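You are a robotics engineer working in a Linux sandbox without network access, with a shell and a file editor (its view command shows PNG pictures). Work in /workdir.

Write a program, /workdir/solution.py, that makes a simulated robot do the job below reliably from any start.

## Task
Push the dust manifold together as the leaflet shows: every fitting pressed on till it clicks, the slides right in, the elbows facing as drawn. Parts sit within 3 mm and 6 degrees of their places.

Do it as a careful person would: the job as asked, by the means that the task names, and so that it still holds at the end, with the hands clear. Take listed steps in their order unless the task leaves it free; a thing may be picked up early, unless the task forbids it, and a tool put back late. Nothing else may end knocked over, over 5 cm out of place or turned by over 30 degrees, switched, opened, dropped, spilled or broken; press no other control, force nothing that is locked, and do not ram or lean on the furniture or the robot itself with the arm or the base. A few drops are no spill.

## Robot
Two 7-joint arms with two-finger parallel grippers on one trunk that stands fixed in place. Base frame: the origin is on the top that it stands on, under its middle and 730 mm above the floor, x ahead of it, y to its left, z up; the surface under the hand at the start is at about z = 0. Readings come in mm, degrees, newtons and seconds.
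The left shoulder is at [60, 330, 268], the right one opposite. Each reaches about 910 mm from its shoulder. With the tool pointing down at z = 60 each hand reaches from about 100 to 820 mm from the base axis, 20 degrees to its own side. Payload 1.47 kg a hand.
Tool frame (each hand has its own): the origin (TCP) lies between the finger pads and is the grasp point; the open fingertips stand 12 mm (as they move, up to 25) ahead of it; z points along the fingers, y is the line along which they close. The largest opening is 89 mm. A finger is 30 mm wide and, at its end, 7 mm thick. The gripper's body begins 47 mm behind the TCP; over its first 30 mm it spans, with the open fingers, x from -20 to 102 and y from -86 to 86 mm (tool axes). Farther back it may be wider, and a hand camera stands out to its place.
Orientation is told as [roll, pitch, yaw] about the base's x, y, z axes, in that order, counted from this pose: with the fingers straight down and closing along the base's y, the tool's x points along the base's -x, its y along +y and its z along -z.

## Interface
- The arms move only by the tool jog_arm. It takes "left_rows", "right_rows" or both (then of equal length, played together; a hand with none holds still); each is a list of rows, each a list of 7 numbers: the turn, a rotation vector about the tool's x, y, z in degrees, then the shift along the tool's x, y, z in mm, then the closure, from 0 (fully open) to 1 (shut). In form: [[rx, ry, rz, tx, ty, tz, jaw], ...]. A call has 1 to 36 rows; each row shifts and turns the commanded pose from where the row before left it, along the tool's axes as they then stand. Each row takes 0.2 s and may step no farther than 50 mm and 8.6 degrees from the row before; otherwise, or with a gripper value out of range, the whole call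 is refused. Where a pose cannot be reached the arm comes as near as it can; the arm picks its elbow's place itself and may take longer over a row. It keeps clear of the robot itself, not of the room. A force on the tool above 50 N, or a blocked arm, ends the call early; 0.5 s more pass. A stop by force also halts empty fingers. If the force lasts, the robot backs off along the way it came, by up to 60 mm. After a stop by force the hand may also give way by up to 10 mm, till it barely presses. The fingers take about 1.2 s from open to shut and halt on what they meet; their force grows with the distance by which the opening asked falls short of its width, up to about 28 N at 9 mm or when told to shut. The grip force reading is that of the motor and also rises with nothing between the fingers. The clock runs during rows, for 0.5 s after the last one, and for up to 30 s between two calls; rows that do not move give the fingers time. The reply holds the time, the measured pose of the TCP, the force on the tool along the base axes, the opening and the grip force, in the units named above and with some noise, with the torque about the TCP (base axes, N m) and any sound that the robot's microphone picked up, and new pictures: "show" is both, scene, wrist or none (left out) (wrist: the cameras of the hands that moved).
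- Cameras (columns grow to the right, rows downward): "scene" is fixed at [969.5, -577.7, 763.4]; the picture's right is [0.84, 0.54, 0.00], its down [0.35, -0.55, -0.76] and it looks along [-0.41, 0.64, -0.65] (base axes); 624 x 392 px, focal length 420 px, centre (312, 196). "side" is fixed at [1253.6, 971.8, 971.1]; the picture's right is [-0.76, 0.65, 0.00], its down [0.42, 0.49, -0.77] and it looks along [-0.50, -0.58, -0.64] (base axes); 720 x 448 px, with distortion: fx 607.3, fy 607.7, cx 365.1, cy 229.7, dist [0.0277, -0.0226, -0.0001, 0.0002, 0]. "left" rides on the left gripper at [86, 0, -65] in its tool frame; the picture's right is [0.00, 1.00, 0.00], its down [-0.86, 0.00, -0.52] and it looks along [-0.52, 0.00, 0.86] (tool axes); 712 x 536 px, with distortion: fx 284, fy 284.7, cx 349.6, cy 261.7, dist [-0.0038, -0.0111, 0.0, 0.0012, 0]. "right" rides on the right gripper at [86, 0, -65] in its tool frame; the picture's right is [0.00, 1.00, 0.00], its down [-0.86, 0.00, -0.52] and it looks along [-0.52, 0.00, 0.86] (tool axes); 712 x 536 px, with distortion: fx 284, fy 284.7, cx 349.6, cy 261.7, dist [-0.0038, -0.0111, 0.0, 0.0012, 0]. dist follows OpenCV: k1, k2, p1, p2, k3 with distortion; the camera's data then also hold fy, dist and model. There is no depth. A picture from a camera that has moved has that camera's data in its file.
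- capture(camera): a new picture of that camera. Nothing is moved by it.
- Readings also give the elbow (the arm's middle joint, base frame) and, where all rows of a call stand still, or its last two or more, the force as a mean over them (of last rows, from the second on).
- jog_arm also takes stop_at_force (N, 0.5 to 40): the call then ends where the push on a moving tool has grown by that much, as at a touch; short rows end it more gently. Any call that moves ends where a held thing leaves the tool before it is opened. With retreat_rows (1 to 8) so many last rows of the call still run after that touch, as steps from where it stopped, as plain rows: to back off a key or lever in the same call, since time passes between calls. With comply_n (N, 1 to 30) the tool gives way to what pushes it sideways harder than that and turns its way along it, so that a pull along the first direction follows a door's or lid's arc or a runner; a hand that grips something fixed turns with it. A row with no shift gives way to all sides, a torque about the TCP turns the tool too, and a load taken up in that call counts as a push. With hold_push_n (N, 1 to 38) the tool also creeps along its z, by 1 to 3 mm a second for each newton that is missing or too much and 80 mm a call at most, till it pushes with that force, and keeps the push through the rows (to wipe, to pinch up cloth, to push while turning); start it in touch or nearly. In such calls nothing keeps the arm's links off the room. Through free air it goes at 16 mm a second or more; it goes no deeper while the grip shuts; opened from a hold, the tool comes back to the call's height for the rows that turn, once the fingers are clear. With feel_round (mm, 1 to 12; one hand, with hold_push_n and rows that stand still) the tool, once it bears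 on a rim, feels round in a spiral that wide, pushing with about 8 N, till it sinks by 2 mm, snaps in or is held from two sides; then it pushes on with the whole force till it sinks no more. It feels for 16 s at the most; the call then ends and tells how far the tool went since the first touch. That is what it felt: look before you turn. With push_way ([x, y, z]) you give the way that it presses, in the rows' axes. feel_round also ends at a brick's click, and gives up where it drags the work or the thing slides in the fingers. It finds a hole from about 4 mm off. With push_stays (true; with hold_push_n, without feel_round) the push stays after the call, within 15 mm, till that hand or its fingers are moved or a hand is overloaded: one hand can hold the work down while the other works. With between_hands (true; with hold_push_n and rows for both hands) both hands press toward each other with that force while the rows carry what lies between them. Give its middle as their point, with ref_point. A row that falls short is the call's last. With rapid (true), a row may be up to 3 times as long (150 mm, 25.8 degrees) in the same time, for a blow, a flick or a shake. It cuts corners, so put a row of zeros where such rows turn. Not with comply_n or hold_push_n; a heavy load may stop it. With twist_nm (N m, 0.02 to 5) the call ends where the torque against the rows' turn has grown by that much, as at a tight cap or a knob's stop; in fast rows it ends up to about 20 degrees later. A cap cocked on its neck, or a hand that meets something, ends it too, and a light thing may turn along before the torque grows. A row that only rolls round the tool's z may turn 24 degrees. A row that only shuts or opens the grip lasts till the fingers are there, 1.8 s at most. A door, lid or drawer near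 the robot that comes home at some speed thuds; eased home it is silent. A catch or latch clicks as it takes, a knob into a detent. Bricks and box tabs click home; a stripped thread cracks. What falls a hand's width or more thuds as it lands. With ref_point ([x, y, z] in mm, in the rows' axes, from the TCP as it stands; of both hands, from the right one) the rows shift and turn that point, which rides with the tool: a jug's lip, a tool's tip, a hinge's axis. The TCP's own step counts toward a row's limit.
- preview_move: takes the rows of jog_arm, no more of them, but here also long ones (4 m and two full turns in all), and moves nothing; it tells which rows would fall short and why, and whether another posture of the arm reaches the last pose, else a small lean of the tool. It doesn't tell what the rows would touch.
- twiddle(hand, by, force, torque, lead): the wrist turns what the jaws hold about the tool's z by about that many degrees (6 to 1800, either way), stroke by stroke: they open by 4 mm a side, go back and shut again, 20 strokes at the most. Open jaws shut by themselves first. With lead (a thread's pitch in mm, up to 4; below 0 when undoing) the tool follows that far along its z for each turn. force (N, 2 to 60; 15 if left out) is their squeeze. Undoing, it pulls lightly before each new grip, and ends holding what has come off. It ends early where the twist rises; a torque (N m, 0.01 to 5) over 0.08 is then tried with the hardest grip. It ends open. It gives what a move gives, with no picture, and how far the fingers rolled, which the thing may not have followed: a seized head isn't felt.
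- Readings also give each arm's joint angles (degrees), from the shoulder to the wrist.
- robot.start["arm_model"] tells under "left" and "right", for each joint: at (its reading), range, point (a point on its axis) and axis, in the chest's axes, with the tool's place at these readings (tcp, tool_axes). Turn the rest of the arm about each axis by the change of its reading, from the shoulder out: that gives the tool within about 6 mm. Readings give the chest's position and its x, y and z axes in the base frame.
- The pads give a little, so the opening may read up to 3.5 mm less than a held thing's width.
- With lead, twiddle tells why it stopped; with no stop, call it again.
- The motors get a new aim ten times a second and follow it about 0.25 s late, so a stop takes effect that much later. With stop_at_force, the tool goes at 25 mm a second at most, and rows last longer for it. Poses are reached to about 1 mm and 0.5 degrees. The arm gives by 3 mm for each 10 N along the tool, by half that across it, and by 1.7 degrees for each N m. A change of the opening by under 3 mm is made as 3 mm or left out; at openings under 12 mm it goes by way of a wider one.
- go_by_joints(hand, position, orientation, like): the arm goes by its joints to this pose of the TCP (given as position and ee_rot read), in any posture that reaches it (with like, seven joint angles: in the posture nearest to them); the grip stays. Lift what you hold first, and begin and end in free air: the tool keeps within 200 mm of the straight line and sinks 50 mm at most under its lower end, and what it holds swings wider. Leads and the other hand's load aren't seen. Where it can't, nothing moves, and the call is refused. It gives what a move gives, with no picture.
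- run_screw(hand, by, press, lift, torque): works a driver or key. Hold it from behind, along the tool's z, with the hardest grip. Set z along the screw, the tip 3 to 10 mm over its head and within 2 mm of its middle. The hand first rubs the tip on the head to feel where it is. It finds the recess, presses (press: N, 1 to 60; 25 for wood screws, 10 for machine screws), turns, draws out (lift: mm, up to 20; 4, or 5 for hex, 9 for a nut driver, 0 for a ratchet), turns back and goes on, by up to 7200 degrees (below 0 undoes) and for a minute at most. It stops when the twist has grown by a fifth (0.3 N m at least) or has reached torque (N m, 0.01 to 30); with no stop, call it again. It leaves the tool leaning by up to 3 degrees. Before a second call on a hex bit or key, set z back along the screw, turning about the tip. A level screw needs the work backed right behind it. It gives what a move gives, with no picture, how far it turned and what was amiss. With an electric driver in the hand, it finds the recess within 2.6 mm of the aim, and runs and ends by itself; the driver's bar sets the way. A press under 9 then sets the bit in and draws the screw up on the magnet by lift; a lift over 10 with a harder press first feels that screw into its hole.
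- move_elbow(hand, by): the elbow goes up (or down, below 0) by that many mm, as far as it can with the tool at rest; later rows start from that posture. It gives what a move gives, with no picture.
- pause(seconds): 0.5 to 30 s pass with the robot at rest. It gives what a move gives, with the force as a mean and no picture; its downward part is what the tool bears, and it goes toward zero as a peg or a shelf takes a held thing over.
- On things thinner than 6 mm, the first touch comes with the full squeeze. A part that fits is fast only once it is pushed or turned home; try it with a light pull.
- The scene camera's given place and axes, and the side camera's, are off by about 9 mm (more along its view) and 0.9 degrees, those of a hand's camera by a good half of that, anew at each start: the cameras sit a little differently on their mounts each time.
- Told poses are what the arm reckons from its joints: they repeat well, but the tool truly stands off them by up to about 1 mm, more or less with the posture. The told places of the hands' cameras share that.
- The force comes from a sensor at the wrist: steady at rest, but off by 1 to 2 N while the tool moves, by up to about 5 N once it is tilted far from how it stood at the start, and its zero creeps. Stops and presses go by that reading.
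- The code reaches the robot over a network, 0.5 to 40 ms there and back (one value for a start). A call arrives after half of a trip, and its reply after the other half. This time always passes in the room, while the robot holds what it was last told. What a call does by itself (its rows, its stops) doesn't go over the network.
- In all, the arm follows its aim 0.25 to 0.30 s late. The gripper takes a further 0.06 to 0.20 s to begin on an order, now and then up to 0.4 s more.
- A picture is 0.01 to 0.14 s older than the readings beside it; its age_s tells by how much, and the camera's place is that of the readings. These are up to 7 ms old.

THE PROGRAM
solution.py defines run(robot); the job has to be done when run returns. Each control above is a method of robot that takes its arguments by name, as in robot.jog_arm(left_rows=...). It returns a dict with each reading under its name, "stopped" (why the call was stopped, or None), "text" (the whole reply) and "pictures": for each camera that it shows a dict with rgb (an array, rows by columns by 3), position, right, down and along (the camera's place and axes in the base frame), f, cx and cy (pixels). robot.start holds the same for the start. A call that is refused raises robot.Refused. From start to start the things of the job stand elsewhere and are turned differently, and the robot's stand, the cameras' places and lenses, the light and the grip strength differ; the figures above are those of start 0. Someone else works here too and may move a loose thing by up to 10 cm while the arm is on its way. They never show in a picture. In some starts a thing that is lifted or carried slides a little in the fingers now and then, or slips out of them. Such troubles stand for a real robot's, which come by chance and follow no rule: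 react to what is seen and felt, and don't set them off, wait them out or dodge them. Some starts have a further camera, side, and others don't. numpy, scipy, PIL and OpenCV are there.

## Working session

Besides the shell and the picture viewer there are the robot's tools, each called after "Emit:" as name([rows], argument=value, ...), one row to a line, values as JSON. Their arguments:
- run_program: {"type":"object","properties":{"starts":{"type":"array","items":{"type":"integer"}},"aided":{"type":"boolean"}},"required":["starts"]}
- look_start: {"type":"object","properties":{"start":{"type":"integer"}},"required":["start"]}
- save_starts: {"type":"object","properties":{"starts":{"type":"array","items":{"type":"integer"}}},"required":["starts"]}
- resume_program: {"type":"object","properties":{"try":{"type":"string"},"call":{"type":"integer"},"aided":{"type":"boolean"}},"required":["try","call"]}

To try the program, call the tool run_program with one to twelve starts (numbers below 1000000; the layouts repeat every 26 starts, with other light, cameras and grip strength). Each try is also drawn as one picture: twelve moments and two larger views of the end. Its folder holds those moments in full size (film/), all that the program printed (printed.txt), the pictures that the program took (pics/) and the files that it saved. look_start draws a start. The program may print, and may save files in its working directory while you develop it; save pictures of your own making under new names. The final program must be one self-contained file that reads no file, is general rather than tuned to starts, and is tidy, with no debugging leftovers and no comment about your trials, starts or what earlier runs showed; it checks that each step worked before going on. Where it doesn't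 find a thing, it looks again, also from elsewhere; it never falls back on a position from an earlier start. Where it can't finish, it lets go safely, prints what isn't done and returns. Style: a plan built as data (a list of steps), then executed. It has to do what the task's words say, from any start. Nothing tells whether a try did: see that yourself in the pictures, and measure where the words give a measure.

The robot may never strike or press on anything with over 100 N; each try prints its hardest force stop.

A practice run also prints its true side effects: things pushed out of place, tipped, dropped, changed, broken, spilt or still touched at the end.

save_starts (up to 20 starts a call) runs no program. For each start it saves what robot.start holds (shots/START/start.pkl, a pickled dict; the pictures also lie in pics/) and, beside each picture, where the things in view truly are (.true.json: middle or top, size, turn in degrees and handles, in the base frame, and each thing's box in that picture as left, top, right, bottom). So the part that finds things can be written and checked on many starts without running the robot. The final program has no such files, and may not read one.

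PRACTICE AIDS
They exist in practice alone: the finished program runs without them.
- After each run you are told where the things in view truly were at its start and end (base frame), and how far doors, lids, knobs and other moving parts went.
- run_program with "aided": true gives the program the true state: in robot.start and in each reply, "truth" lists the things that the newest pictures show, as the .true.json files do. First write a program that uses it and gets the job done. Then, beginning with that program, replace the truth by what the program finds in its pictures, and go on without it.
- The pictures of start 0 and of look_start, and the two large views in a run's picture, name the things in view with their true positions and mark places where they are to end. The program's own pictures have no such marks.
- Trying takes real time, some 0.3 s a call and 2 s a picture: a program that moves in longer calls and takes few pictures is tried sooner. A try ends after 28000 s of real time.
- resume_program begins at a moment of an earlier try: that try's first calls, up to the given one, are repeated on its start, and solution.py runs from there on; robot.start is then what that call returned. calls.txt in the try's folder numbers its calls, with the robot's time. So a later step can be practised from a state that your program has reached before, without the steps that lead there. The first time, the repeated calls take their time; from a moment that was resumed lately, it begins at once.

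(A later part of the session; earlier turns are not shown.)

```bash
cd /workdir && cat src/e_arm.py src/f_vision.py
```

```text
# ---------------------------------------------------------------- moving the arms

class Halt(Exception):
    """What was under way cannot go on as planned."""


class Rig:
    """The robot, its latest readings and what it has to keep clear of."""

    def __init__(self, robot):
        self.robot, self.reading, self.clicks = robot, robot.start, 0
        self.obstacles, self.room = Obstacles([]), Room()
        self.arms = [Arm(self, "left"), Arm(self, "right")]

    @property
    def leaning(self):
        return "leant on" in self.reading["text"]

    def look(self, camera):
        picture = self.robot.capture(camera=camera.name)["pictures"][camera.name]
        return View(picture, camera, np.vstack([mast_balls()] + [arm.outline() for arm in self.arms]))

    def call(self, control, **arguments):
        try:
            self.reading = getattr(self.robot, control)(**arguments)
        except self.robot.Refused as refusal:
            raise Halt(f"{control} was refused: {refusal}") from None
        self.clicks += any(sound in str(self.reading.get("heard")) for sound in ("snap", "click"))
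        return self.reading["stopped"]


class Arm:
    """One arm. Its load is what it carries, as balls in the tool's frame; its claim is room that it is about to need."""
    MARGIN, ROOMY = 22.0, 55.0

    def __init__(self, rig, side):
        self.rig, self.side = rig, side
        chest = pose(rig.reading["chest position"], np.transpose(rig.reading["chest axes"]))
        self.linkage = Linkage(rig.reading["arm_model"][side], chest)
        self.aim, self.jaw = self.tool, 0.0
        self.load, self.claim = NO_BALLS, NO_BALLS
        self.camera = Camera(side)
        self.parked = False

    def read(self, name):
        return np.array(self.rig.reading[f"{self.side}_{name}"], float)

    @property
    def tool(self):
        return pose(self.read("position"), Rotation.from_euler("xyz", self.read("ee_rot"), True).as_matrix() @ TOOL_DOWN)

    @property
    def posture(self):
        return self.read("joint angles")

    @property
    def opening(self):
        return float(np.clip(self.read("opening"), 0, WIDEST))

    @property
    def force(self):
        return self.read("wrist_force")

    @property
    def other(self):
        return next(arm for arm in self.rig.arms if arm is not self)

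    def hand_balls(self):
        return np.vstack([rough_gripper_balls(self.opening), self.load])

    def moving_balls(self, postures):
        tools, links = self.linkage.balls(postures)
        return np.concatenate([links, carry_balls(tools, self.hand_balls())], -2)

    def balls(self, posture=None):
        return np.vstack([self.linkage.column, self.moving_balls(self.posture if posture is None else posture), self.claim])

    def outline(self):
        """The arm as it stands, in balls fine enough to tell what it hides."""
        links = self.linkage.balls(self.posture)[1]
        return np.vstack([self.linkage.column, links, carry_balls(self.tool, gripper_balls(self.opening))])

    def clearance(self, postures, hand, others=None, touching=False):
        """The least gap in each posture between the arm, with these balls as its hand, and everything else.

        With touching, the hand need only keep clear of the robot.
        """
        tools, links = self.linkage.balls(postures)
        hand = carry_balls(tools, hand)
        moving = np.concatenate([links, hand], 1)
        fixed = np.vstack([mast_balls(), self.other.linkage.column if others is None else others])
        apart = np.linalg.norm(hand[:, :, None, :3] - links[:, None, 9:17, :3], axis=-1)
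        return np.min([4 * self.rig.obstacles.gap(links[:, :3]), self.rig.obstacles.gap((links if touching else moving)[:, 3:]),
                       self.rig.room.gap(moving[:, 3:]), gap_between(moving, fixed),
                       gap_between(np.concatenate([links[:, -5:], hand], 1), self.linkage.column),
                       (apart - hand[:, :, None, 3] - links[:, None, 9:17, 3]).min((1, 2))], 0)

    def postures_for(self, targets, hand, others=None, least=4.0, tries=6, touching=False):
        """For each target the least strained clear posture and its cost, which is infinite if there is none."""
        guesses = self.linkage.guesses(targets, tries)
        guesses[:, 0, :6] = self.posture[:6]
        postures, reached = self.linkage.solve(np.repeat(targets, tries, 0), guesses.reshape(-1, 7))
        costs = np.full(len(postures), np.inf)
        if reached.any():
            gaps = self.clearance(postures[reached], hand, others, touching)
            costs[reached] = np.where(gaps < least, np.inf, self.linkage.strain(postures[reached]) - gaps / 30 + 1)
        costs = (costs + self.travel(postures, self.posture) / 250).reshape(-1, tries)
        best = np.arange(len(targets)), costs.argmin(1)
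        return postures.reshape(-1, tries, 7)[best], costs[best]

    @staticmethod
    def travel(a, b):
        return np.linalg.norm((a - b) * [1, 1, .8, .8, .5, .5, .3], axis=-1)

    def way_to(self, goal):
        """A short chain of postures from here to the goal whose straight joins are all clear."""
        start, hand, others = self.posture, self.hand_balls(), self.other.balls()
        ends = np.stack([start, goal])
        end_gaps = self.clearance(ends, hand, others)

        def clear(postures):
            wanted = (end_gaps - 2 + .8 * self.travel(postures[:, None], ends)).min(1)
            return self.clearance(postures, hand, others) > np.minimum(wanted, self.MARGIN)

        def joined(a, b):
            steps = a + (b - a) * np.linspace(0, 1, 3 + int(self.travel(a, b) / 1.5))[1:-1, None]
            return clear(steps[::5]).all() and clear(steps).all()

        if joined(start, goal):
            return [goal]
        chance = np.random.default_rng(0)
        rises = np.array([40, 80, 130, 200])[:, None, None] * Z
        raised = self.linkage.solve(shifted(self.linkage.forward(ends)[0], rises).reshape(-1, 4, 4), np.tile(ends, (4, 1)))[0]
        for count, scatter in ((12, 0), (150, 12), (400, 30)):
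            nodes = start + (goal - start) * np.clip(chance.uniform(-.3, 1.3, (count, 1)), 0, 1)
            nodes += (chance.normal(0, scatter, (count, 7)) - [0, scatter, 0, 0, 0, 0, 0]) * chance.uniform(.3, 1.3, (count, 1))
            nodes = np.clip(np.vstack([raised, (raised[::2] + raised[1::2]) / 2, nodes]), *self.linkage.limits)
            nodes = np.vstack([ends, nodes[clear(nodes) & (nodes[:, 1] > -60)]])
            lengths, checked = self.travel(nodes[:, None], nodes) + 12, set()
            for _ in range(count + 30):
                before = dijkstra(lengths, indices=1, return_predecessors=True)[1]
                chain = [0]
                while before[chain[-1]] >= 0:
                    chain.append(before[chain[-1]])
                for a, b in zip(chain, chain[1:]):
                    if (a, b) not in checked and not joined(nodes[a], nodes[b]):
                        lengths[a, b] = lengths[b, a] = 0
                        break
                    checked.add((a, b))
                else:
                    if len(chain) > 1:
                        return list(nodes[chain[1:]])
        raise Halt(f"the {self.side} arm finds no clear way")

    def hops(self, start, end):
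        """A straight join cut into pieces over which the tool stays near its chord."""
        places = self.linkage.forward(np.linspace(start, end, 13))[0][:, :3, 3]
        bulge = np.linalg.norm(places - np.linspace(places[0], places[-1], 13), axis=1).max()
        if bulge < 130 and places[:, 2].min() > places[[0, -1], 2].min() - 30:
            return [end]
        return self.hops(start, (start + end) / 2) + self.hops((start + end) / 2, end)

    def go(self, target, posture=None):
        """Goes through free air to a pose of the tool."""
        if posture is None:
            (posture,), (cost,) = self.postures_for(target[None], self.hand_balls(), self.other.balls(), tries=16)
            if cost == np.inf:
                raise Halt(f"the {self.side} arm has no posture for its goal")
        if abs(posture - self.posture).max() < .3:
            return
        self.parked = False
        if self.other.parked:
            self.other.park(posture)
        way = [self.posture] + self.way_to(posture)
        hops = [hop for start, end in zip(way, way[1:]) for hop in self.hops(start, end)]
        for hop in hops:
            self.hop(target if hop is hops[-1] else self.linkage.forward(hop)[0], hop)

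    def hop(self, tool, posture, splits=2):
        """One move by joints; where the robot refuses it, it is made in halves."""
        angles = Rotation.from_matrix(tool[:3, :3] @ TOOL_DOWN).as_euler("xyz", True)
        try:
            stopped = self.rig.call("go_by_joints", hand=self.side, position=tool[:3, 3].tolist(),
                                    orientation=angles.tolist(), like=posture.tolist())
        except Halt:
            if not splits:
                raise
            halfway = (self.posture + posture) / 2
            self.hop(self.linkage.forward(halfway)[0], halfway, splits - 1)
            return self.hop(tool, posture, splits - 1)
        self.aim = self.tool if stopped else tool
        if np.linalg.norm(self.tool[:3, 3] - tool[:3, 3]) > 8:
            raise Halt(f"the {self.side} arm fell short: {stopped}")

    def go_to_posture(self, posture):
        self.go(self.linkage.forward(posture)[0], posture)

    def rests(self):
        """The folded postures that the arm can swing to, first those that are most out of the way; or else its posture."""
        rests = np.array([(inward, lean, 0, bend, 0, 92, self.posture[6])
                          for inward in sorted(range(-120, 61, 15), key=lambda inward: abs(inward + 65))
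                          for lean, bend in ((-30, 118), (-15, 105), (0, 85))], float)
        sweeps = np.linspace(self.posture, rests, 20).reshape(-1, 7)
        shoulders = self.rig.obstacles.gap(self.linkage.balls(sweeps)[1][:, :1]).reshape(20, -1)
        free = (self.clearance(rests, self.hand_balls()) > self.MARGIN) & (shoulders.min(0) >= np.minimum(shoulders[0], 8))
        return rests[free] if free.any() else self.posture[None]

    def leeway(self, postures):
        """For each posture, how far the other arm can keep from this one when it is parked."""
        balls, gaps = self.moving_balls(postures), np.full(len(postures), -np.inf)
        for rest in self.other.moving_balls(self.other.rests()):
            if (tight := gaps < self.ROOMY).any():
                gaps[tight] = np.maximum(gaps[tight], gap_between(balls[tight], rest))
        return gaps

    def park(self, *postures):
        """Folds the arm away, clear of the other arm as it stands and in these postures."""
        needed = np.vstack([self.other.balls(posture) for posture in (self.other.posture, *postures)])
        rests = self.rests()
        gaps = np.minimum(gap_between(self.moving_balls(rests), needed), self.ROOMY)
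        if self.parked and gap_between(self.moving_balls(self.posture), needed) > .7 * gaps.max():
            return
        for rest in rests[np.argsort(np.arange(len(rests)) / 2 - gaps)[:5]]:
            with suppress(Halt):
                self.go_to_posture(rest)
                self.parked = True
                return

    def jog(self, rows, **options):
        return self.rig.call("jog_arm", **{f"{self.side}_rows": [[*map(float, row), self.jaw] for row in rows]}, **options)

    def move(self, target, step=14.0, **options):
        """Goes straight to a pose of the tool; tells why it stopped early, if it did."""
        change = inverse(self.aim) @ target
        rotvec, shift = rotvec_of(change[:3, :3]), change[:3, 3]
        count = int(np.clip(np.ceil(max(np.linalg.norm(shift) / step, np.linalg.norm(rotvec) / 5)), 1, 36))
        rows = [[*rotvec / count, *turn(-rotvec * i / count) @ shift / count] for i in range(count)]
        stopped = self.jog(rows, **options)
        self.aim = self.tool if stopped or "comply_n" in options else target
        return stopped

    def follow(self, tools, force, step=3.0):
        """Goes through poses of the tool, making up at each for the arm's sag and friction; tells whether it met the force."""
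        return any(self.move(tool @ inverse(self.tool) @ self.aim, step=step, stop_at_force=force) or self.rig.leaning
                   for tool in tools)

    def retreat(self, target):
        """Goes straight to a pose, on through light touches, and stops only where it is held back again and again."""
        return any(not self.move(target, step=5, stop_at_force=8) for _ in range(3))

    def ease(self, way, goal, force, zero, step):
        """Pushes along a direction step by step, yielding sideways, up to a click, so much force or the goal pose."""
        for _ in range(60):
            load = self.force - zero
            against = -load @ way
            if self.rig.clicks or against > force or (goal - self.tool)[:3, 3] @ way < 0:
                break
            aside = load + against * way
            onward = np.clip(.3 * (force + 3 - against - np.linalg.norm(aside)), .5, step)
            self.move(shifted(self.aim, np.clip(.3 * aside, -1.5, 1.5) + onward * way), step=1.7)
        self.move(self.tool)

    def feel_along(self, shift, force, step=1.5):
        """Shifts the tool slowly until it meets so much force; tells whether it did."""
        return bool(self.move(shifted(self.aim, shift), step=step, stop_at_force=force))

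    def open_to(self, opening):
        jaw = 1 - float(np.clip(opening, 0, WIDEST)) / WIDEST
        if jaw != self.jaw:
            self.jaw = jaw
            self.jog([np.zeros(6)])

    def press(self, way, force, **options):
        """Pushes along a direction with the tool otherwise at rest."""
        stopped = self.jog(np.zeros((5, 6)), hold_push_n=force, push_way=(self.tool[:3, :3].T @ way).tolist(), **options)
        self.aim = self.tool
        return stopped

    def look(self):
        return self.rig.look(self.camera)

    def look_round(self):
        """Pictures all round from where the hand is, with only its wrist turning."""
        views = []
        for roll in sorted((-120, 0, 120), reverse=bool(self.posture[6] > 0)):
            with suppress(Halt):
                self.go_to_posture(np.append(self.posture[:6], roll))
                views.append(self.look())
        return views

    def look_at(self, target, directions, distance):
        return self.look() if self.aim_at(target, directions, distance) else None

    def aim_at(self, target, directions, distance):
        """Points the camera at a point along one of the directions, the first if it can; tells whether it got there."""
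        gaze = HAND_CAMERA[:3, :3] @ unit([0, -.3, 1])
        rolls = np.arange(0, 360, 30)[:, None]
        rotations = np.vstack([turn(rolls * unit(d)) @ swing(gaze, unit(d)) for d in directions])
        tools = pose(target - rotations @ (distance * gaze + HAND_CAMERA[:3, 3]), rotations)
        postures, costs = self.postures_for(tools, self.hand_balls(), self.other.balls(), least=self.MARGIN, tries=4)
        costs += np.arange(len(tools)) // len(rolls) * .4 + self.travel(postures, self.posture) / 120
        for i in np.argsort(costs)[:3]:
            if costs[i] < np.inf:
                with suppress(Halt):
                    self.go(tools[i], postures[i])
                    return True
        return False


# ---------------------------------------------------------------- pictures

class Camera:
    """A camera, how it sits compared with what is told of it, and its latest cast of colour and brightness."""

    def __init__(self, name):
        self.name, self.mount, self.cast = name, np.eye(4), np.zeros(3)


class View:
    """A picture, the camera that took it and how much of it the robot covered."""
    BORDER, HEADINGS = 80, 8

    def __init__(self, picture, camera, robot_balls):
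        self.picture, self.camera, self.robot_balls = picture, camera, robot_balls
        axes = np.transpose([picture["right"], picture["down"], picture["along"]])
        self.told = pose(picture["position"], Rotation.from_matrix(axes).as_matrix())
        self.focal = np.array([picture["f"], picture.get("fy", picture["f"])], float)
        self.centre = np.array([picture["cx"], picture["cy"]], float)
        self.size = np.array(picture["rgb"].shape[1::-1])
        self.lens = [float(k) for k in picture.get("dist", np.zeros(5))]
        self.image = cv2.GaussianBlur(np.sqrt(picture["rgb"].astype(np.float32) / 255), (0, 0), .7)
        self.cast, self.covered_for, self.covered, self.cue_maps = camera.cast, None, None, {}

    @property
    def pose(self):
        return self.told @ self.camera.mount

    @property
    def eye(self):
        return self.pose[:3, 3]

    def local(self, points):
        return carry(inverse(self.pose), points)

    def pixels(self, local):
        """Where points in the camera's frame appear; those behind it land far outside the picture."""
        depth = np.maximum(local[..., 2], 1e-3)
        x, y = np.clip(local[..., 0] / depth, -50, 50), np.clip(local[..., 1] / depth, -50, 50)
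        k1, k2, p1, p2, k3 = self.lens
        square = np.minimum(x * x + y * y, 1.3 * float(np.sum((self.size / 2 / self.focal) ** 2)))
        grown = 1 + square * (k1 + square * (k2 + square * k3)) + 2 * np.clip(p1 * y + p2 * x, -.1, .1)
        return np.stack([x * grown + p2 * square, y * grown + p1 * square], -1) * self.focal + self.centre

    def project(self, points):
        return self.pixels(self.local(points))

    def scale_at(self, point):
        """Pixels to a mm."""
        return self.focal[0] / max(self.local(point)[2], 30)

    @property
    def cover(self):
        """For each pixel, the depth at which the robot blocks it."""
        if self.covered_for is not self.camera.mount:
            self.covered_for, self.covered = self.camera.mount, np.full(self.size[::-1], np.inf, np.float32)
            local, radii = self.local(self.robot_balls[:, :3]), self.robot_balls[:, 3]
            pixels, depths = self.pixels(local), local[:, 2]
            for i in np.argsort(-depths):
                if depths[i] > 1.5 * radii[i] and abs(pixels[i]).max() < 2000:
                    radius = self.focal[0] * radii[i] * np.linalg.norm(local[i]) / depths[i] ** 2
                    cv2.circle(self.covered, np.round(pixels[i]).astype(int).tolist(), int(radius) + 3, depths[i], -1)
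        return self.covered

    def sees(self, points, things=()):
        """Which of the points are in the picture and hidden neither by the robot nor by the things."""
        local, eye = self.local(points), self.eye
        pixels = self.pixels(local)
        seen = np.all((pixels > 4) & (pixels < self.size - 5), axis=1) & (local[:, 2] > 20)
        seen[seen] = self.cover[tuple(pixels[seen, ::-1].astype(int).T)] > local[seen, 2]
        rays = unit(points - eye)
        for thing in things:
            off = thing.middle - eye
            near = seen & (off @ off - (rays @ off) ** 2 < thing.shape.radius ** 2)
            if near.any():
                back = inverse(thing.pose)
                seen[near] = ~thing.shape.hides(carry(back, points[near]), carry(back, eye))
        return seen

    def tones(self):
        """The three measures by which paints are told apart, for each pixel."""
        red, green, blue = cv2.split(np.log(cv2.GaussianBlur(self.picture["rgb"], (0, 0), .8).astype(np.float32) + 8))
        return np.dstack([red - green, green - blue, (red + green + blue) / 3])

    def balance(self, things):
        """Takes out the picture's cast of colour and brightness, by the bare wood and the grey boards in it."""
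        tones, casts = self.tones(), [np.tile(self.camera.cast, (20, 1))]
        for thing, (name, tone) in product(things, (("wood", (.21, .29, 5.15)), ("grey", (0, -.01, 4.7)))):
            points = carry(thing.pose, thing.shape.painted(name)[::20])
            columns, rows = np.round(self.project(points[self.sees(points, things)])).astype(int).T
            casts.append(tones[rows, columns] - tone)
        self.cast = self.camera.cast = np.median(np.vstack(casts), 0)
        self.cue_maps = {}
        self.__dict__.pop("paints", None)

    @cached_property
    def paints(self):
        """For each paint and pixel, from 0 to 255, how well the two agree."""
        measures = list(zip(cv2.split(self.tones() - self.cast.astype(np.float32)), (.04, .04, .2)))
        return np.stack([(255 * np.prod([np.clip(.5 + np.minimum(value - low, high - value) / (2 * softness), 0, 1)
                                         for (value, softness), (low, high) in zip(measures, ranges)], 0)).astype(np.uint8)
                         for ranges in PAINTS.values()])

    @cached_property
    def edges(self):
        """For each heading and pixel, from 0 to 255, how clearly an edge runs that way."""
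        dx, dy = (cv2.Sobel(self.image, cv2.CV_32F, *order, scale=1 / 8) for order in ((1, 0), (0, 1)))
        xx, yy, xy = (cv2.GaussianBlur(cv2.transform(a * b, np.ones((1, 3))), (0, 0), .8)
                      for a, b in ((dx, dx), (dy, dy), (dx, dy)))
        energy = xx + yy
        energy += .016 ** 2 + .3 * cv2.GaussianBlur(energy, (0, 0), 2.5)
        angles = 2 * np.pi * np.arange(self.HEADINGS) / self.HEADINGS
        return np.stack([(255 * np.maximum((yy - xx) * float(np.cos(a)) - 2 * xy * float(np.sin(a)), 0) / energy).astype(np.uint8)
                         for a in angles])

    def cues(self, slack):
        """Half-size maps of the evidence for each heading of edge within so many pixels, and for each paint."""
        if slack not in self.cue_maps:
            disc = cv2.getStructuringElement(cv2.MORPH_ELLIPSE, (2 * slack + 1, 2 * slack + 1))
            edges = np.stack([cv2.GaussianBlur(cv2.dilate(edge, disc)[::2, ::2].astype(np.float32), (0, 0), .3 * slack)
                              for edge in self.edges])
            edges -= cv2.GaussianBlur(edges.mean(0), (0, 0), 1.5 * slack)
            maps = np.vstack([edges / 2, self.paints[:, ::2, ::2] * np.float32(.4) - 60]) * np.isinf(self.cover[::2, ::2])
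            self.cue_maps[slack] = np.pad(maps.astype(np.int8), [(0, 0)] + 2 * [(self.BORDER, self.BORDER)])
        return self.cue_maps[slack]

    def nearest_edges(self, pixels, normals, width):
        """How far along each normal the likeliest edge lies, and how far it can be trusted."""
        offsets = np.arange(-np.ceil(2.5 * width + 1), np.ceil(2.5 * width + 1) + .1, .5)
        lines = (pixels[:, None] + offsets[:, None] * normals[:, None]).astype(np.float32)
        along = normals[:, None, ::-1].astype(np.float32) * np.float32([1.2, -1.2])
        left, right = (cv2.remap(self.image, lines + aside, None, cv2.INTER_LINEAR, borderMode=cv2.BORDER_REPLICATE)
                       for aside in (along, -along))
        middle = (left + right) / 2
        slope = np.linalg.norm(middle[:, 2:] - middle[:, :-2], axis=2)
        skew = np.linalg.norm((left - right)[:, 2:-2], axis=2) / 2.4
        before, peak, after, offsets = slope[:, :-2], slope[:, 1:-1], slope[:, 2:], offsets[2:-2]
        trust = (peak >= before) * (peak > after) * peak ** 2 / (peak ** 2 + .018 ** 2 + 6 * skew ** 2)
        trust = trust * np.exp(-.5 * (offsets / width) ** 2)
        best = np.arange(len(pixels)), trust.argmax(1)
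        bend = np.minimum(before[best] - 2 * peak[best] + after[best], -1e-9)
        return offsets[best[1]] + np.clip(.25 * (before[best] - after[best]) / bend, -.5, .5), trust[best]

    def measure(self, thing, others, slack, count):
        """For the thing's visible edge points: where they are, how a shift moves them, the misses and the trust."""
        points, tangents = thing.shape.edges(carry(inverse(thing.pose), self.eye), count)
        points, tangents = carry(thing.pose, points), tangents @ thing.pose[:3, :3].T
        seen = self.sees(points, others)
        points, tangents = points[seen], tangents[seen]
        if not len(points):
            return points, points, np.zeros(0), np.zeros(0)
        pixels, *nudged = self.project(points + np.vstack([np.zeros(3), np.eye(3)])[:, None] * .01)
        rates = np.stack(nudged - pixels, 1) / .01
        normals = unit(np.einsum("ni,nij->nj", tangents, rates))[:, ::-1] * [1, -1]
        width = float(np.clip(slack * self.scale_at(points.mean(0)), .9, 14))
        misses, trust = self.nearest_edges(pixels, normals, width)
        return points, np.einsum("nij,nj->ni", rates, normals) / width, misses / width, trust


def twist(about, change):
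    """A small shift and a turn about a point."""
    return shifted(turned_about(about, change[3:]), change[:3])


def refine(things, views, slacks, others=(), count=400, calibrate=False):
    """Moves the things, and with calibrate the cameras on their mounts, until their edges meet those in the views."""
    cameras = list({view.camera: 0 for view in views}) if calibrate else []
    block = {owner: slice(6 * i, 6 * i + 6) for i, owner in enumerate(things + cameras)}
    damping = np.diag(np.concatenate([thing.stiffness for thing in things] + [[.05] * 3 + [3] * 3 for _ in cameras]))
    moved = np.zeros(len(damping))
    for slack in slacks:
        rates, misses, trusts = [], [], []
        for thing, view in product(things, views):
            points, pulls, miss, trust = view.measure(thing, [t for t in others if t is not thing], slack, count)
            rate = np.zeros((len(points), len(damping)))
            rate[:, block[thing]] = np.hstack([pulls, np.radians(np.cross(points - thing.middle, pulls))])
            if calibrate:
                axes = view.pose[:3, :3]
                rate[:, block[view.camera]] = -np.hstack([pulls @ axes, np.radians(np.cross(points - view.eye, pulls)) @ axes])
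            rates.append(rate), misses.append(miss), trusts.append(trust)
        rates, misses, trusts = np.vstack(rates), np.concatenate(misses), np.concatenate(trusts)
        change = np.zeros(len(damping))
        for _ in range(5):
            weighted = rates.T * trusts / (1 + (misses - rates @ change) ** 2 / .6) ** 2
            change = np.linalg.solve(weighted @ rates + damping, weighted @ misses - damping @ moved)
        moved[:6 * len(things)] += change[:6 * len(things)]
        for thing in things:
            thing.pose = twist(thing.middle, change[block[thing]]) @ thing.pose
        for camera in cameras:
            camera.mount = camera.mount @ twist(np.zeros(3), change[block[camera]])


def support(thing, views, others=(), slack=.5):
    """From 0 to 1, how well the views bear out a thing's edges and paint; what cannot be seen earns little."""
    others = [other for other in others if other is not thing]
    edges, paints = [np.full(25, .25)], [np.full(5, .5)]
    for view in views:
        edges.append(view.measure(thing, others, slack, 300)[3])
        points, paint = thing.shape.skin(carry(inverse(thing.pose), view.eye), 80)
        points = carry(thing.pose, points)
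        seen = view.sees(points, others)
        columns, rows = np.round(view.project(points[seen])).astype(int).T
        paints.append(view.paints[paint[seen], rows, columns] / 255)
    return np.concatenate(edges).mean() * np.concatenate(paints).mean() ** (.15 if thing.in_shadow else .5)


def scan(shape, poses, shifts, views, slack):
    """Shifts each pose to where the shape's sketch suits the views best; gives the poses and their scores."""
    scores = np.zeros((len(poses), len(shifts)), np.float32)
    for view in views:
        maps = view.cues(int(np.clip(round(slack * view.scale_at(carry(poses, shape.middle).mean(0))), 1, 8)))
        height, width = maps.shape[1:]
        for start in range(0, len(poses), 250):
            frames = inverse(view.pose) @ poses[start:start + 250]
            edges, tangents, skin, paints = shape.sketch(unit(inverse(frames)[:, :3, 3] - shape.middle))
            pixels = view.pixels(carry(frames, np.hstack([edges, skin])))
            ahead = view.pixels(carry(frames, edges + tangents)) - pixels[:, :edges.shape[1]]
            headings = np.round(azimuth_of(ahead) * view.HEADINGS / 180).astype(int) % view.HEADINGS
            spots = np.clip(pixels / 2 + view.BORDER + .5, view.BORDER / 2, np.subtract((width, height), view.BORDER / 2 + 1))
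            spots = spots.astype(int) @ (1, width) + np.hstack([headings, paints + view.HEADINGS]) * height * width
            middles = carry(frames, shape.middle)[:, None]
            moves = (view.pixels(middles + shifts @ view.pose[:3, :3]) - view.pixels(middles)) / 2
            moves = np.round(np.clip(moves, -view.BORDER / 2, view.BORDER / 2)).astype(int) @ (1, width)
            cells = spots.astype(np.int32)[..., None] + moves.astype(np.int32)[:, None]
            scores[start:start + 250] += maps.ravel().take(cells).sum(1, dtype=np.int16)
    return shifted(poses, shifts[scores.argmax(1)]), scores.max(1) / (shape.SKETCH_EDGES + shape.SKETCH_SKIN) / len(views)


def distinct(shape, poses, scores, count, apart):
    """The best poses that differ from each other by so many mm."""
    corners = carry(poses, shape.middle + .6 * (shape.high - shape.low) * np.vstack([np.eye(3), -np.eye(3)]))
    scores, chosen = scores.copy(), []
    while len(chosen) < count and np.isfinite(scores.max()):
        chosen.append(scores.argmax())
        scores[np.linalg.norm(corners - corners[chosen[-1]], axis=2).mean(1) < apart] = -np.inf
    return chosen
```

```bash
cd /workdir && cat src/g_find.py src/h_bench.py
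```

```text
# ---------------------------------------------------------------- finding things

CLOSING_IN = 3, 2.5, 2, 1.4, 1, .7


def grid(xs, ys, zs=(0,)):
    return np.stack(np.meshgrid(xs, ys, zs), -1).reshape(-1, 3).astype(float)


def yawed(rotations, step, span=360):
    """Each of the rotations, turned about the vertical in steps."""
    return (turn(np.arange(0, span, step)[:, None] * Z)[:, None] @ np.asarray(rotations)).reshape(-1, 3, 3)


def resting(shape, rotations, spots):
    """Poses in which the shape, turned each way, has its middle over each spot and its lowest point on it."""
    places = -rotations @ shape.middle
    places[:, 2] = -(rotations[:, 2] @ shape.hull.T).min(1)
    return pose(places + spots[:, None], rotations).reshape(-1, 4, 4)


def best_fits(thing, poses, views, others, slacks):
    """Copies of the thing fitted from each of the poses, with their support, the best first."""
    fits = []
    for start in poses:
        fit = replace(thing, pose=start)
        refine([fit], views, slacks, others, count=200)
        fits.append((support(fit, views, others, slacks[-1]), fit))
    return sorted(fits, key=lambda pair: -pair[0])


def fits_of_large(thing, rotations, centre, reach, views, others, known=()):
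    """The likeliest poses of a large thing within reach of a point on the bench, with those thought of before."""
    steps = np.arange(-reach // 60, reach // 60 + 1) * 60
    spots = grid(steps, steps)
    spots = spots[np.linalg.norm(spots, axis=1) < reach] + centre * (X + Y)
    shifts = grid(np.arange(-25, 26, 10), np.arange(-25, 26, 10))
    poses, scores = scan(thing.shape, resting(thing.shape, rotations, spots), shifts, views, 9)
    return best_fits(thing, [*known, *poses[distinct(thing.shape, poses, scores, 10, 25)]], views, others, (12, 8, 6, 4, 3))


def stances(part):
    """Orientations spread over all that look different."""
    if part.is_round:
        return np.stack([swing(Z, axis) for axis in np.vstack([Z, -Z, level(np.arange(0, 360, 10)), spread(260)])])
    tilts = np.stack([swing(up, Z) for up in np.vstack([np.eye(3), -np.eye(3), spread(120)])])
    return yawed(tilts[azimuth_of(tilts[:, 2]) % 360 < 360 / part.sides], 15)


def look_alikes(part):
    """A part's pose, and those with its ends swapped, which can be mistaken for it."""
    flips = [X - Z] if part.kind == "elbow" else [X] if part.is_round else [X, Y]
    return [part.pose] + [part.pose @ turned_about(part.shape.middle, 180 * unit(axis)) for axis in flips]


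def overlaps(a, b):
    """Whether two things, where they are thought to be, take up the same room."""
    if np.linalg.norm(a.middle - b.middle) > a.shape.radius + b.shape.radius:
        return False
    a, b = sorted((a, b), key=lambda thing: thing.shape.radius)
    apart = b.shape.tree.query(carry(inverse(b.pose) @ a.pose, evenly(a.shape.points, 150)), distance_upper_bound=4)[0]
    return np.isfinite(apart).mean() > .3


def views_of(point, views, others, count):
    """The views that show a point best, from directions that differ."""
    views = [view for view in views if view.sees(point[None], others)[0]]
    rays = unit([view.eye - point for view in views]).reshape(-1, 3)
    merits, chosen = np.array([min(view.scale_at(point), 1.6) * view.local(point)[2] / np.linalg.norm(view.eye - point)
                               for view in views]), []
    for _ in range(min(count, len(views))):
        chosen.append(merits.argmax())
        merits *= np.minimum(angle_between(rays, rays[chosen[-1]]) / 40, 1)
    return [views[i] for i in dict.fromkeys(chosen)]


def votes(points, views, others=()):
    """For each paint and point, from 0 to 1, how far the views agree that the point has that paint."""
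    sums, weights = np.zeros((len(PAINTS), len(points)), np.float32), np.full(len(points), .7)
    for view in views:
        seen = view.sees(points, others)
        columns, rows = np.round(view.project(points[seen])).astype(int).T
        weight = np.minimum((350 / np.linalg.norm(points[seen] - view.eye, axis=1)) ** 3, 1.5)
        sums[:, seen] += view.paints[:, rows, columns] * weight / 255
        weights[seen] += weight
    return sums / weights


def dip(profile):
    """How far a profile sinks between higher values on both sides."""
    return (np.minimum(np.maximum.accumulate(profile), np.maximum.accumulate(profile[::-1])[::-1]) - profile).max()


def slot_shade(gate, view, others):
    """How many pixels high a view shows the side of a gate where its slot should be, and how dark a band runs along it."""
    r = gate.radius
    face = carry(gate.pose, grid([*np.linspace(-.8, .8, 9) * r, -r - 5.2, r + 5.2], [-r - 8], np.linspace(16.5, 26.7, 18)))
    pixels, seen = view.project(face).reshape(11, 18, 2).astype(np.float32), view.sees(face, others).reshape(11, 18).all(1)
    if seen[:9].sum() < 4 or not seen[9:].any() or angle_between(view.eye - face.mean(0), -gate.pose[:3, 1]) > 78:
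        return 0.0, 0.0
    light = 2 * np.log(cv2.remap(view.image, pixels, None, cv2.INTER_LINEAR).max(2) + .02)
    middle, margins = np.median(light[:9][seen[:9]], 0), light[9:][seen[9:]].mean(0)
    height = abs(np.linalg.det([unit(pixels[8, 9] - pixels[0, 9]), pixels[4, -1] - pixels[4, 0]]))
    return height, min(dip(middle), dip(middle - margins))


def slanted(azimuth, *choices):
    """Directions of view that lean from straight down by so many degrees, toward an azimuth changed by so many."""
    return [level(azimuth + change) * np.tan(np.radians(lean)) - Z for lean, change in choices]


SURE, FAIRLY_SURE, DOUBTFUL = .42, .33, .27
PLAIN, SHADED = .09, .15


class Bench:
    """What stands where, as far as the cameras have shown it."""

    def __init__(self, rig):
        self.rig = rig
        self.chamber, self.leaflet = Thing("chamber", chamber_shape()), Thing("leaflet", leaflet_shape())
        self.boards, self.pegs, self.last_seen = [], [], []
        self.parts = all_parts()

    @property
    def loose(self):
        return [part for part in self.parts.values() if part.pose is not None and not part.fitted]

    def things(self, but=None):
        return [thing for thing in [self.chamber, self.leaflet, *self.pegs, *self.loose] if thing is not but]

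    def solids(self, but=None):
        return self.things(but) + self.boards + self.last_seen

    def obstacles(self, but=None):
        return Obstacles(self.solids(but))

    def seat_of(self, part, chamber=None):
        """Where a part is to go. A slide follows its gate; the others stand upright, however their mates lean."""
        seat = self.parts[part.mate].sits @ part.seat if part.mate else part.seat
        return (chamber or self.chamber).pose @ (seat if part.kind == "slide" else pose(seat[:3, 3], part.seat[:3, :3]))

    def fix(self, part):
        """Makes a part a piece of the manifold."""
        part.sits = inverse(self.chamber.pose) @ part.pose
        if part.is_round:
            part.sits[:3, :3] = swing(Z, part.sits[:3, 2])
        self.chamber.shape = self.chamber.shape.joined(part.shape, part.sits)

    def balanced(self, views):
        views = [view for view in views if view]
        for view in views:
            view.balance([self.chamber, *self.boards])
        return views

    def nearest_arms(self, point):
        return sorted(self.rig.arms, key=lambda arm: np.linalg.norm(arm.linkage.shoulder - point))

    def calibrate(self, camera, views, offsets):
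        """Finds the chamber anew in one camera's views and by it how that camera sits; tells how sure that is."""
        views, trials = [view for view in views if view.camera is camera], [(.36, np.eye(4), self.chamber.pose)]
        for offset in offsets:
            camera.mount = pose(offset)
            fit = fits_of_large(self.chamber, yawed([np.eye(3)], 6), self.chamber.middle, 100, views, [])[0][1]
            refine([fit], views, (8, 6, 5, 4, 3, 3, 2, 2, 1.2, .8), calibrate=True)
            trials.append((support(fit, views, slack=1), camera.mount, fit.pose))
            if trials[-1][0] > .5:
                break
        sureness, camera.mount, self.chamber.pose = max(trials, key=lambda trial: trial[0])
        return sureness

    def find_leaflet_and_boards(self, views):
        near, known = self.chamber.middle, [] if self.leaflet.pose is None else [self.leaflet.pose]
        upright_or_fallen = yawed([np.eye(3), turn(-110.5 * X)], 5)
        self.leaflet.pose = fits_of_large(self.leaflet, upright_or_fallen, near, 420, views, [self.chamber], known)[0][1].pose
        known, self.boards = [board.pose for board in self.boards], []
        for sureness, fit in fits_of_large(Thing("board", board_shape()), yawed([np.eye(3)], 6, 180), near, 560, views,
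                                           [self.chamber, self.leaflet], known):
            if sureness > .25 and all(np.linalg.norm(fit.middle - board.middle) > 240 for board in self.boards):
                self.boards = (self.boards + [fit])[:2]

    def find_large_things(self, views, scene):
        self.chamber.pose = from_scene = fits_of_large(self.chamber, yawed([np.eye(3)], 6), 450 * X, 560, [scene], [])[0][1].pose
        for camera in dict.fromkeys(view.camera for view in views):
            self.calibrate(camera, views, [np.zeros(3)])
        scene.camera.mount = inverse(scene.told) @ self.chamber.pose @ inverse(from_scene) @ scene.told
        self.find_leaflet_and_boards(self.balanced(views + [scene]))

    def room(self):
        """The boards lie along the bench, the leaflet stands toward the wall, and the robot stands clear of that wall."""
        ends = np.array([thing.middle * (X + Y) for thing in (*self.boards, self.chamber, self.leaflet)][:2])
        back = unit(np.cross(Z, ends[1] - ends[0]))
        back *= np.sign(back @ (self.leaflet.middle - ends[0]))
        frame = pose(ends.mean(0), np.transpose([np.cross(back, Z), back, Z]))
        columns = carry(inverse(frame), [arm.linkage.shoulder for arm in self.rig.arms])
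        along = [*columns[:, 0], *(carry(inverse(frame), ends)[:, :1] + [-125, 125]).ravel()]
        return Room(frame, columns[:, 1].max() + 140, (min(along) - 100, max(along) + 100))

    def first_look(self):
        """Finds the large things while the arms stay where they are, since nothing is known yet of what is near them."""
        for arm in self.rig.arms:
            if arm.tool[2, 3] < 345:
                arm.move(shifted(arm.aim, (350 - arm.tool[2, 3]) * Z), step=30)
        views = [view for arm in self.rig.arms for view in arm.look_round()]
        self.find_large_things(views, self.rig.look(Camera("scene")))
        self.rig.obstacles, self.rig.room = Obstacles([self.leaflet], floor=95), self.room()
        return views

    def tour(self, turned=0):
        """Pictures of the chamber from both hands, and of each board and what lies round it from four sides."""
        views = []
        for arm in self.rig.arms:
            arm.other.park()
            for board in self.boards:
                if self.nearest_arms(board.middle)[0] is arm:
                    leans = (28, 0), (28, 25), (28, -25), (15, 0), (3, 0), (40, 180)
                    views += [arm.look_at(board.middle, slanted(azimuth_of(board.pose[:3, 0]) + turned + side, *leans), 330)
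                              for side in (0, 90, 180, 270)]
            ahead = azimuth_of(self.chamber.middle - arm.linkage.shoulder) + turned / 2
            for side in (-110, 0, 110):
                leans = (25, 0), (25, 40), (25, -40), (45, 0), (50, -side / 2), (55, -side)
                views.append(arm.look_at(self.chamber.middle, slanted(ahead + side, *leans), 210))
        return self.balanced(views)

    def take_stock(self, views):
        """Works out from the views how the hands' cameras sit and where everything is."""
        for camera in dict.fromkeys(view.camera for view in views):
            if self.calibrate(camera, views, np.vstack([np.zeros(3), 11 * spread(10)])) < .4:
                raise Halt(f"the {camera.name} camera cannot make out the chamber")
        refine([self.chamber], views, (2, 1.2, .8), calibrate=True)
        self.find_leaflet_and_boards(self.balanced(views))
        self.rig.room = self.room()
        self.find_parts(self.parts.values(), self.balanced(views), self.chamber.middle, 800)
        refine([self.chamber, *self.boards, *self.loose], views, (1, .7, .6), self.things(), calibrate=True)
        pegs = [board.pose @ pose(rotation=turn(yaw * Z)) for board in self.boards for yaw in (0, 180)]
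        self.pegs = [fit for _, fit in best_fits(Thing("pegs", pegs_shape()), pegs, views, self.things(), (1.5, 1))[:1]]

    def floor_at(self, points):
        """The height of the surface under points, leaving out the boards."""
        return DECK * np.all(abs(carry(inverse(self.chamber.pose), points)[..., :2]) < (150, 90), axis=-1)

    def free_spots(self, part, rotation):
        """Level places on the bench or a board where a part, so turned, can be put, and how much room there is round each."""
        feet = np.vstack([np.zeros(3)] + [arm.linkage.shoulder * (X + Y) for arm in self.rig.arms])
        standing = np.vstack([feet] + [carry(thing.pose, thing.shape.hull) for thing in (self.chamber, *self.boards)])
        borders = ConvexHull(standing[:, :2]).equations
        spots = grid(np.arange(0, 900, 15), np.arange(-800, 800, 15))
        spots = spots[(spots[:, :2] @ borders[:, :2].T + borders[:, 2]).max(1) < -65]
        taken = np.vstack([carry(thing.pose, thing.shape.cloud[::5]) for thing in self.things(but=part)])
        room = np.minimum(cKDTree(taken[:, :2]).query(spots[:, :2])[0], cdist(spots, feet).min(1) - 110)
        reach = np.linalg.norm((part.shape.hull - part.shape.middle) @ rotation[:2].T, axis=1).max()
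        for board in self.boards:
            beyond = (abs(carry(inverse(board.pose), spots)[:, :2]) - board.shape.high[:2]).max(1)
            spots[beyond < 0, 2], room[abs(beyond) < reach + 4] = board.shape.high[2], 0
        return spots[room > reach + 18], room[room > reach + 18] - reach

    def best_fit(self, part, poses, views, others):
        """The best supported fit of a part, from these poses, that doesn't reach into what it lies on."""
        fits = [(sureness, fit) for sureness, fit in best_fits(part, poses, views, others, CLOSING_IN)
                if carry(fit.pose, part.shape.hull)[:, 2].min() > self.floor_at(fit.middle) - 4]
        return fits[0] if fits else (0.0, replace(part, pose=poses[0]))

    def fit_at(self, part, seed, views, others):
        """The best fit of a part whose own colour shows at the seed."""
        poses = resting(part.shape, stances(part), (seed * (X + Y) + self.floor_at(seed) * Z)[None])
        poses = shifted(poses, (seed - carry(poses, part.shape.painted(part.colour).mean(0))) * (X + Y))
        steps = np.arange(-20, 21, 5)
        poses, scores = scan(part.shape, poses, grid(steps, steps, (0, 9)), views[:4], 3.5)
        poses = poses[distinct(part.shape, poses, scores, 40, 4)]
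        poses, scores = scan(part.shape, poses, grid(*[(-3, -1.5, 0, 1.5, 3)] * 3), views, 2.5)
        sureness, fit = self.best_fit(part, poses[distinct(part.shape, poses, scores, 6, 6)], views, others)
        return self.best_fit(part, look_alikes(fit), views, others) if sureness > .2 else (sureness, fit)

    def find_parts(self, parts, views, centre, reach, others=None):
        """Looks for parts in the views, within reach of a point. Each gets its leads, and the best of them as its pose."""
        missing, steps = list(parts), np.arange(-reach, reach + 1, 5)
        others = others or [thing for thing in self.things() if thing not in missing]
        points = grid(steps, steps, (10, 18, 26, 34, 44, 56)) + centre * (X + Y)
        points[:, 2] += self.floor_at(points)
        points = points[votes(points, views)[[list(PAINTS).index(part.colour) for part in missing]].max(0) > .1]
        points = points[Obstacles(others).tree.query(points, distance_upper_bound=9)[0] > 9]
        evidence, fits = dict(zip(PAINTS, votes(points, views, [self.chamber, self.leaflet]))), []

        def accept(least):
            for sureness, fit, part in sorted(fits, key=lambda entry: -entry[0]):
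                if sureness > least and part in missing and not any(overlaps(fit, other) for other in others):
                    part.pose = fit.pose
                    missing.remove(part), others.append(part)
                    apart = part.shape.tree.query(carry(inverse(part.pose), points), distance_upper_bound=12)[0]
                    evidence[part.colour][apart < 12] = 0

        for colour in dict.fromkeys(part.colour for part in parts):
            for _ in range(30):
                rivals = [part for part in missing if part.colour == colour]
                if not rivals or evidence[colour].max(initial=0) < .25:
                    break
                seed = points[evidence[colour].argmax()]
                evidence[colour][np.linalg.norm((points - seed)[:, :2], axis=1) < 24] = 0
                best_views = views_of(seed, views, [self.chamber, self.leaflet], 6)
                fits += [(*self.fit_at(part, seed, best_views, others), part) for part in rivals if best_views]
                accept(.42)
        accept(.27)
        for sureness, fit, part in sorted(fits, key=lambda entry: -entry[0]):
            known = [lead.middle for lead in part.leads] + ([] if part in missing else [part.middle])
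            if sureness > .2 and all(np.linalg.norm(fit.middle - place) > 60 for place in known):
                part.leads.append(fit)
        return [part for part in parts if part not in missing]

    def fit_near(self, part, views, others):
        """The best fit of a part that may have shifted and tipped a little from its pose."""
        tips = Rotation.from_rotvec(np.vstack([np.zeros(3)] + [angle * spread(angle ** 2 // 4) for angle in (8, 16, 24, 32)]), True)
        poses = pose(part.middle, tips.as_matrix()) @ pose(-part.middle) @ part.pose
        poses, scores = scan(part.shape, poses, grid(*[np.arange(-12, 13, 3)] * 3), views, 2.2)
        poses = [part.pose, *poses[distinct(part.shape, poses, scores, 5, 3)]]
        return best_fits(replace(part, stiffness=FREE), poses, views, others, CLOSING_IN)[0]

    def follow_chamber(self, views, others):
        """Corrects the chamber's pose, also where it has been moved."""
        sureness, fit = best_fits(self.chamber, [self.chamber.pose], views, others, (5, 4, 3, 2, 1.4, 1))[0]
        if sureness < FAIRLY_SURE:
            far = fits_of_large(self.chamber, yawed([np.eye(3)], 6), self.chamber.middle, 160, views, others)[0][1]
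            sureness, fit = best_fits(far, [far.pose, fit.pose], views, others, (3, 2, 1.4, 1))[0]
        if sureness < DOUBTFUL:
            raise Halt("the chamber cannot be made out")
        self.chamber.pose = fit.pose

    def manifold_in(self, views, part):
        """The manifold as the first view has it; the other views are shifted to agree, so that the arms' errors cancel out."""
        others, seen = [self.leaflet, part], []
        self.follow_chamber(views, others)
        for view in views:
            seen.append(replace(self.chamber, stiffness=STEADY))
            refine(seen[-1:], [view], (1.4, 1, .7, .5), others, count=900)
            view.told = seen[0].pose @ inverse(seen[-1].pose) @ view.told
        return seen[0]

    def look_closely(self, point, azimuths, lean=35):
        """Pictures of a point from near by, toward each azimuth, by whichever arm gets there."""
        leans = [(lean, 0), (lean, 25), (lean, -25), (lean - 12, 0), (lean, 55), (lean, -55), (12, 0)]
        self.rig.obstacles, views = self.obstacles(), []
        for arm in self.nearest_arms(point):
            arm.other.park()
            for azimuth in azimuths[len(views):]:
                views += self.balanced([arm.look_at(point, slanted(azimuth, *leans), 195)
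                                        or arm.look_at(point, slanted(azimuth, *leans, (50, 110), (50, -110)), 300)])
            if views:
                break
        return views

    def confirm(self, part):
        """Takes a close look where a part is thought to be; if it is there, corrects its pose and gives the pictures."""
        ahead = azimuth_of(part.middle - self.nearest_arms(part.middle)[0].linkage.shoulder)
        views = self.look_closely(part.middle, [ahead - 55, ahead + 55])
        sureness, fit = self.best_fit(part, look_alikes(part), views, self.things(part)) if views else (0.0, part)
        if sureness < SURE and views:
            views += self.look_closely(part.middle, [ahead + 180])
            guesses, found = [fit.pose, self.fit_near(part, views, self.things(part))[1].pose], replace(part, leads=[])
            if self.find_parts([found], views, part.middle, 150, self.things(part)):
                guesses += look_alikes(found)
            sureness, fit = self.best_fit(part, guesses, views, self.things(part))
        rivals = [other for other in self.loose if other is not part and overlaps(fit, other)]
        if sureness < FAIRLY_SURE or any(support(rival, views, self.things(part), .7) > sureness for rival in rivals):
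            return None
        if overlaps(fit, self.leaflet) or overlaps(fit, self.chamber) and np.linalg.norm((self.seat_of(part) - fit.pose)[:3, 3]) > 20:
            return None
        part.pose = fit.pose
        self.follow_neighbours(part, views)
        return views

    def follow_neighbours(self, part, views):
        """Corrects the poses of the loose parts round one, which may have been nudged or moved."""
        astray = []
        for other in self.loose:
            if other is not part and np.linalg.norm(other.middle - part.middle) < 140:
                seen = views_of(other.middle, views, [self.chamber, self.leaflet], 3)
                if len(seen) > 1:
                    sureness, fit = self.best_fit(other, [other.pose], seen, self.things(other))
                    if sureness > FAIRLY_SURE:
                        other.pose = fit.pose
                    else:
                        astray.append(other)
        if astray:
            self.find_parts(astray, views, part.middle, 220)

    def find_slot(self, gate, views):
        """Turns a gate's pose so that its slot is on the right side; tells whether the slot could be made out."""
        quarters, others = pose(rotation=turn(np.arange(0, 360, 90)[:, None] * Z)), self.things(gate)
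        sides, best = gate.pose @ quarters, [(0.0, 0.0)] * 4
        unvisited = abs(sides[:, 2, 1]) < .7
        while True:
            for view in views:
                fit = replace(gate, stiffness=KNOWN)
                refine([fit], [view], (2, 1.4, 1, .7), others)
                best = [max(old, slot_shade(replace(gate, pose=side), view, others)) for old, side in zip(best, fit.pose @ quarters)]
            heights, shades = np.transpose(best)
            slotted, plain = (heights > 5) & (shades > SHADED), (heights > 8) & (shades < PLAIN)
            unvisited &= ~plain
            if not unvisited.any() and not slotted.any():
                slotted = ~plain
            if slotted.sum() == 1:
                gate.pose = sides[slotted.argmax()]
                return True
            if not unvisited.any():
                return False
            side = np.argmax(unvisited * (1 + shades))
            views, unvisited[side] = self.look_closely(gate.middle, [azimuth_of(sides[side, :3, 1])], 52), False

    def locate(self, part):
        """Gives close pictures of a part; where it isn't as thought, follows other leads and then searches the bench anew."""
        if part.pose is not None:
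            self.last_seen.append(replace(part))
        for search in range(3):
            if search:
                self.rig.obstacles, part.leads = Obstacles(self.things() + self.last_seen, floor=60), []
                self.find_parts([part], self.tour(turned=45 * search), self.chamber.middle, 800)
            for _ in range(4):
                if part.pose is not None and (views := self.confirm(part)):
                    self.last_seen = [ghost for ghost in self.last_seen if ghost.name != part.name]
                    return views
                part.pose = part.leads.pop(0).pose if part.leads else None
        raise Halt(f"the {part.name} is nowhere to be seen")
```

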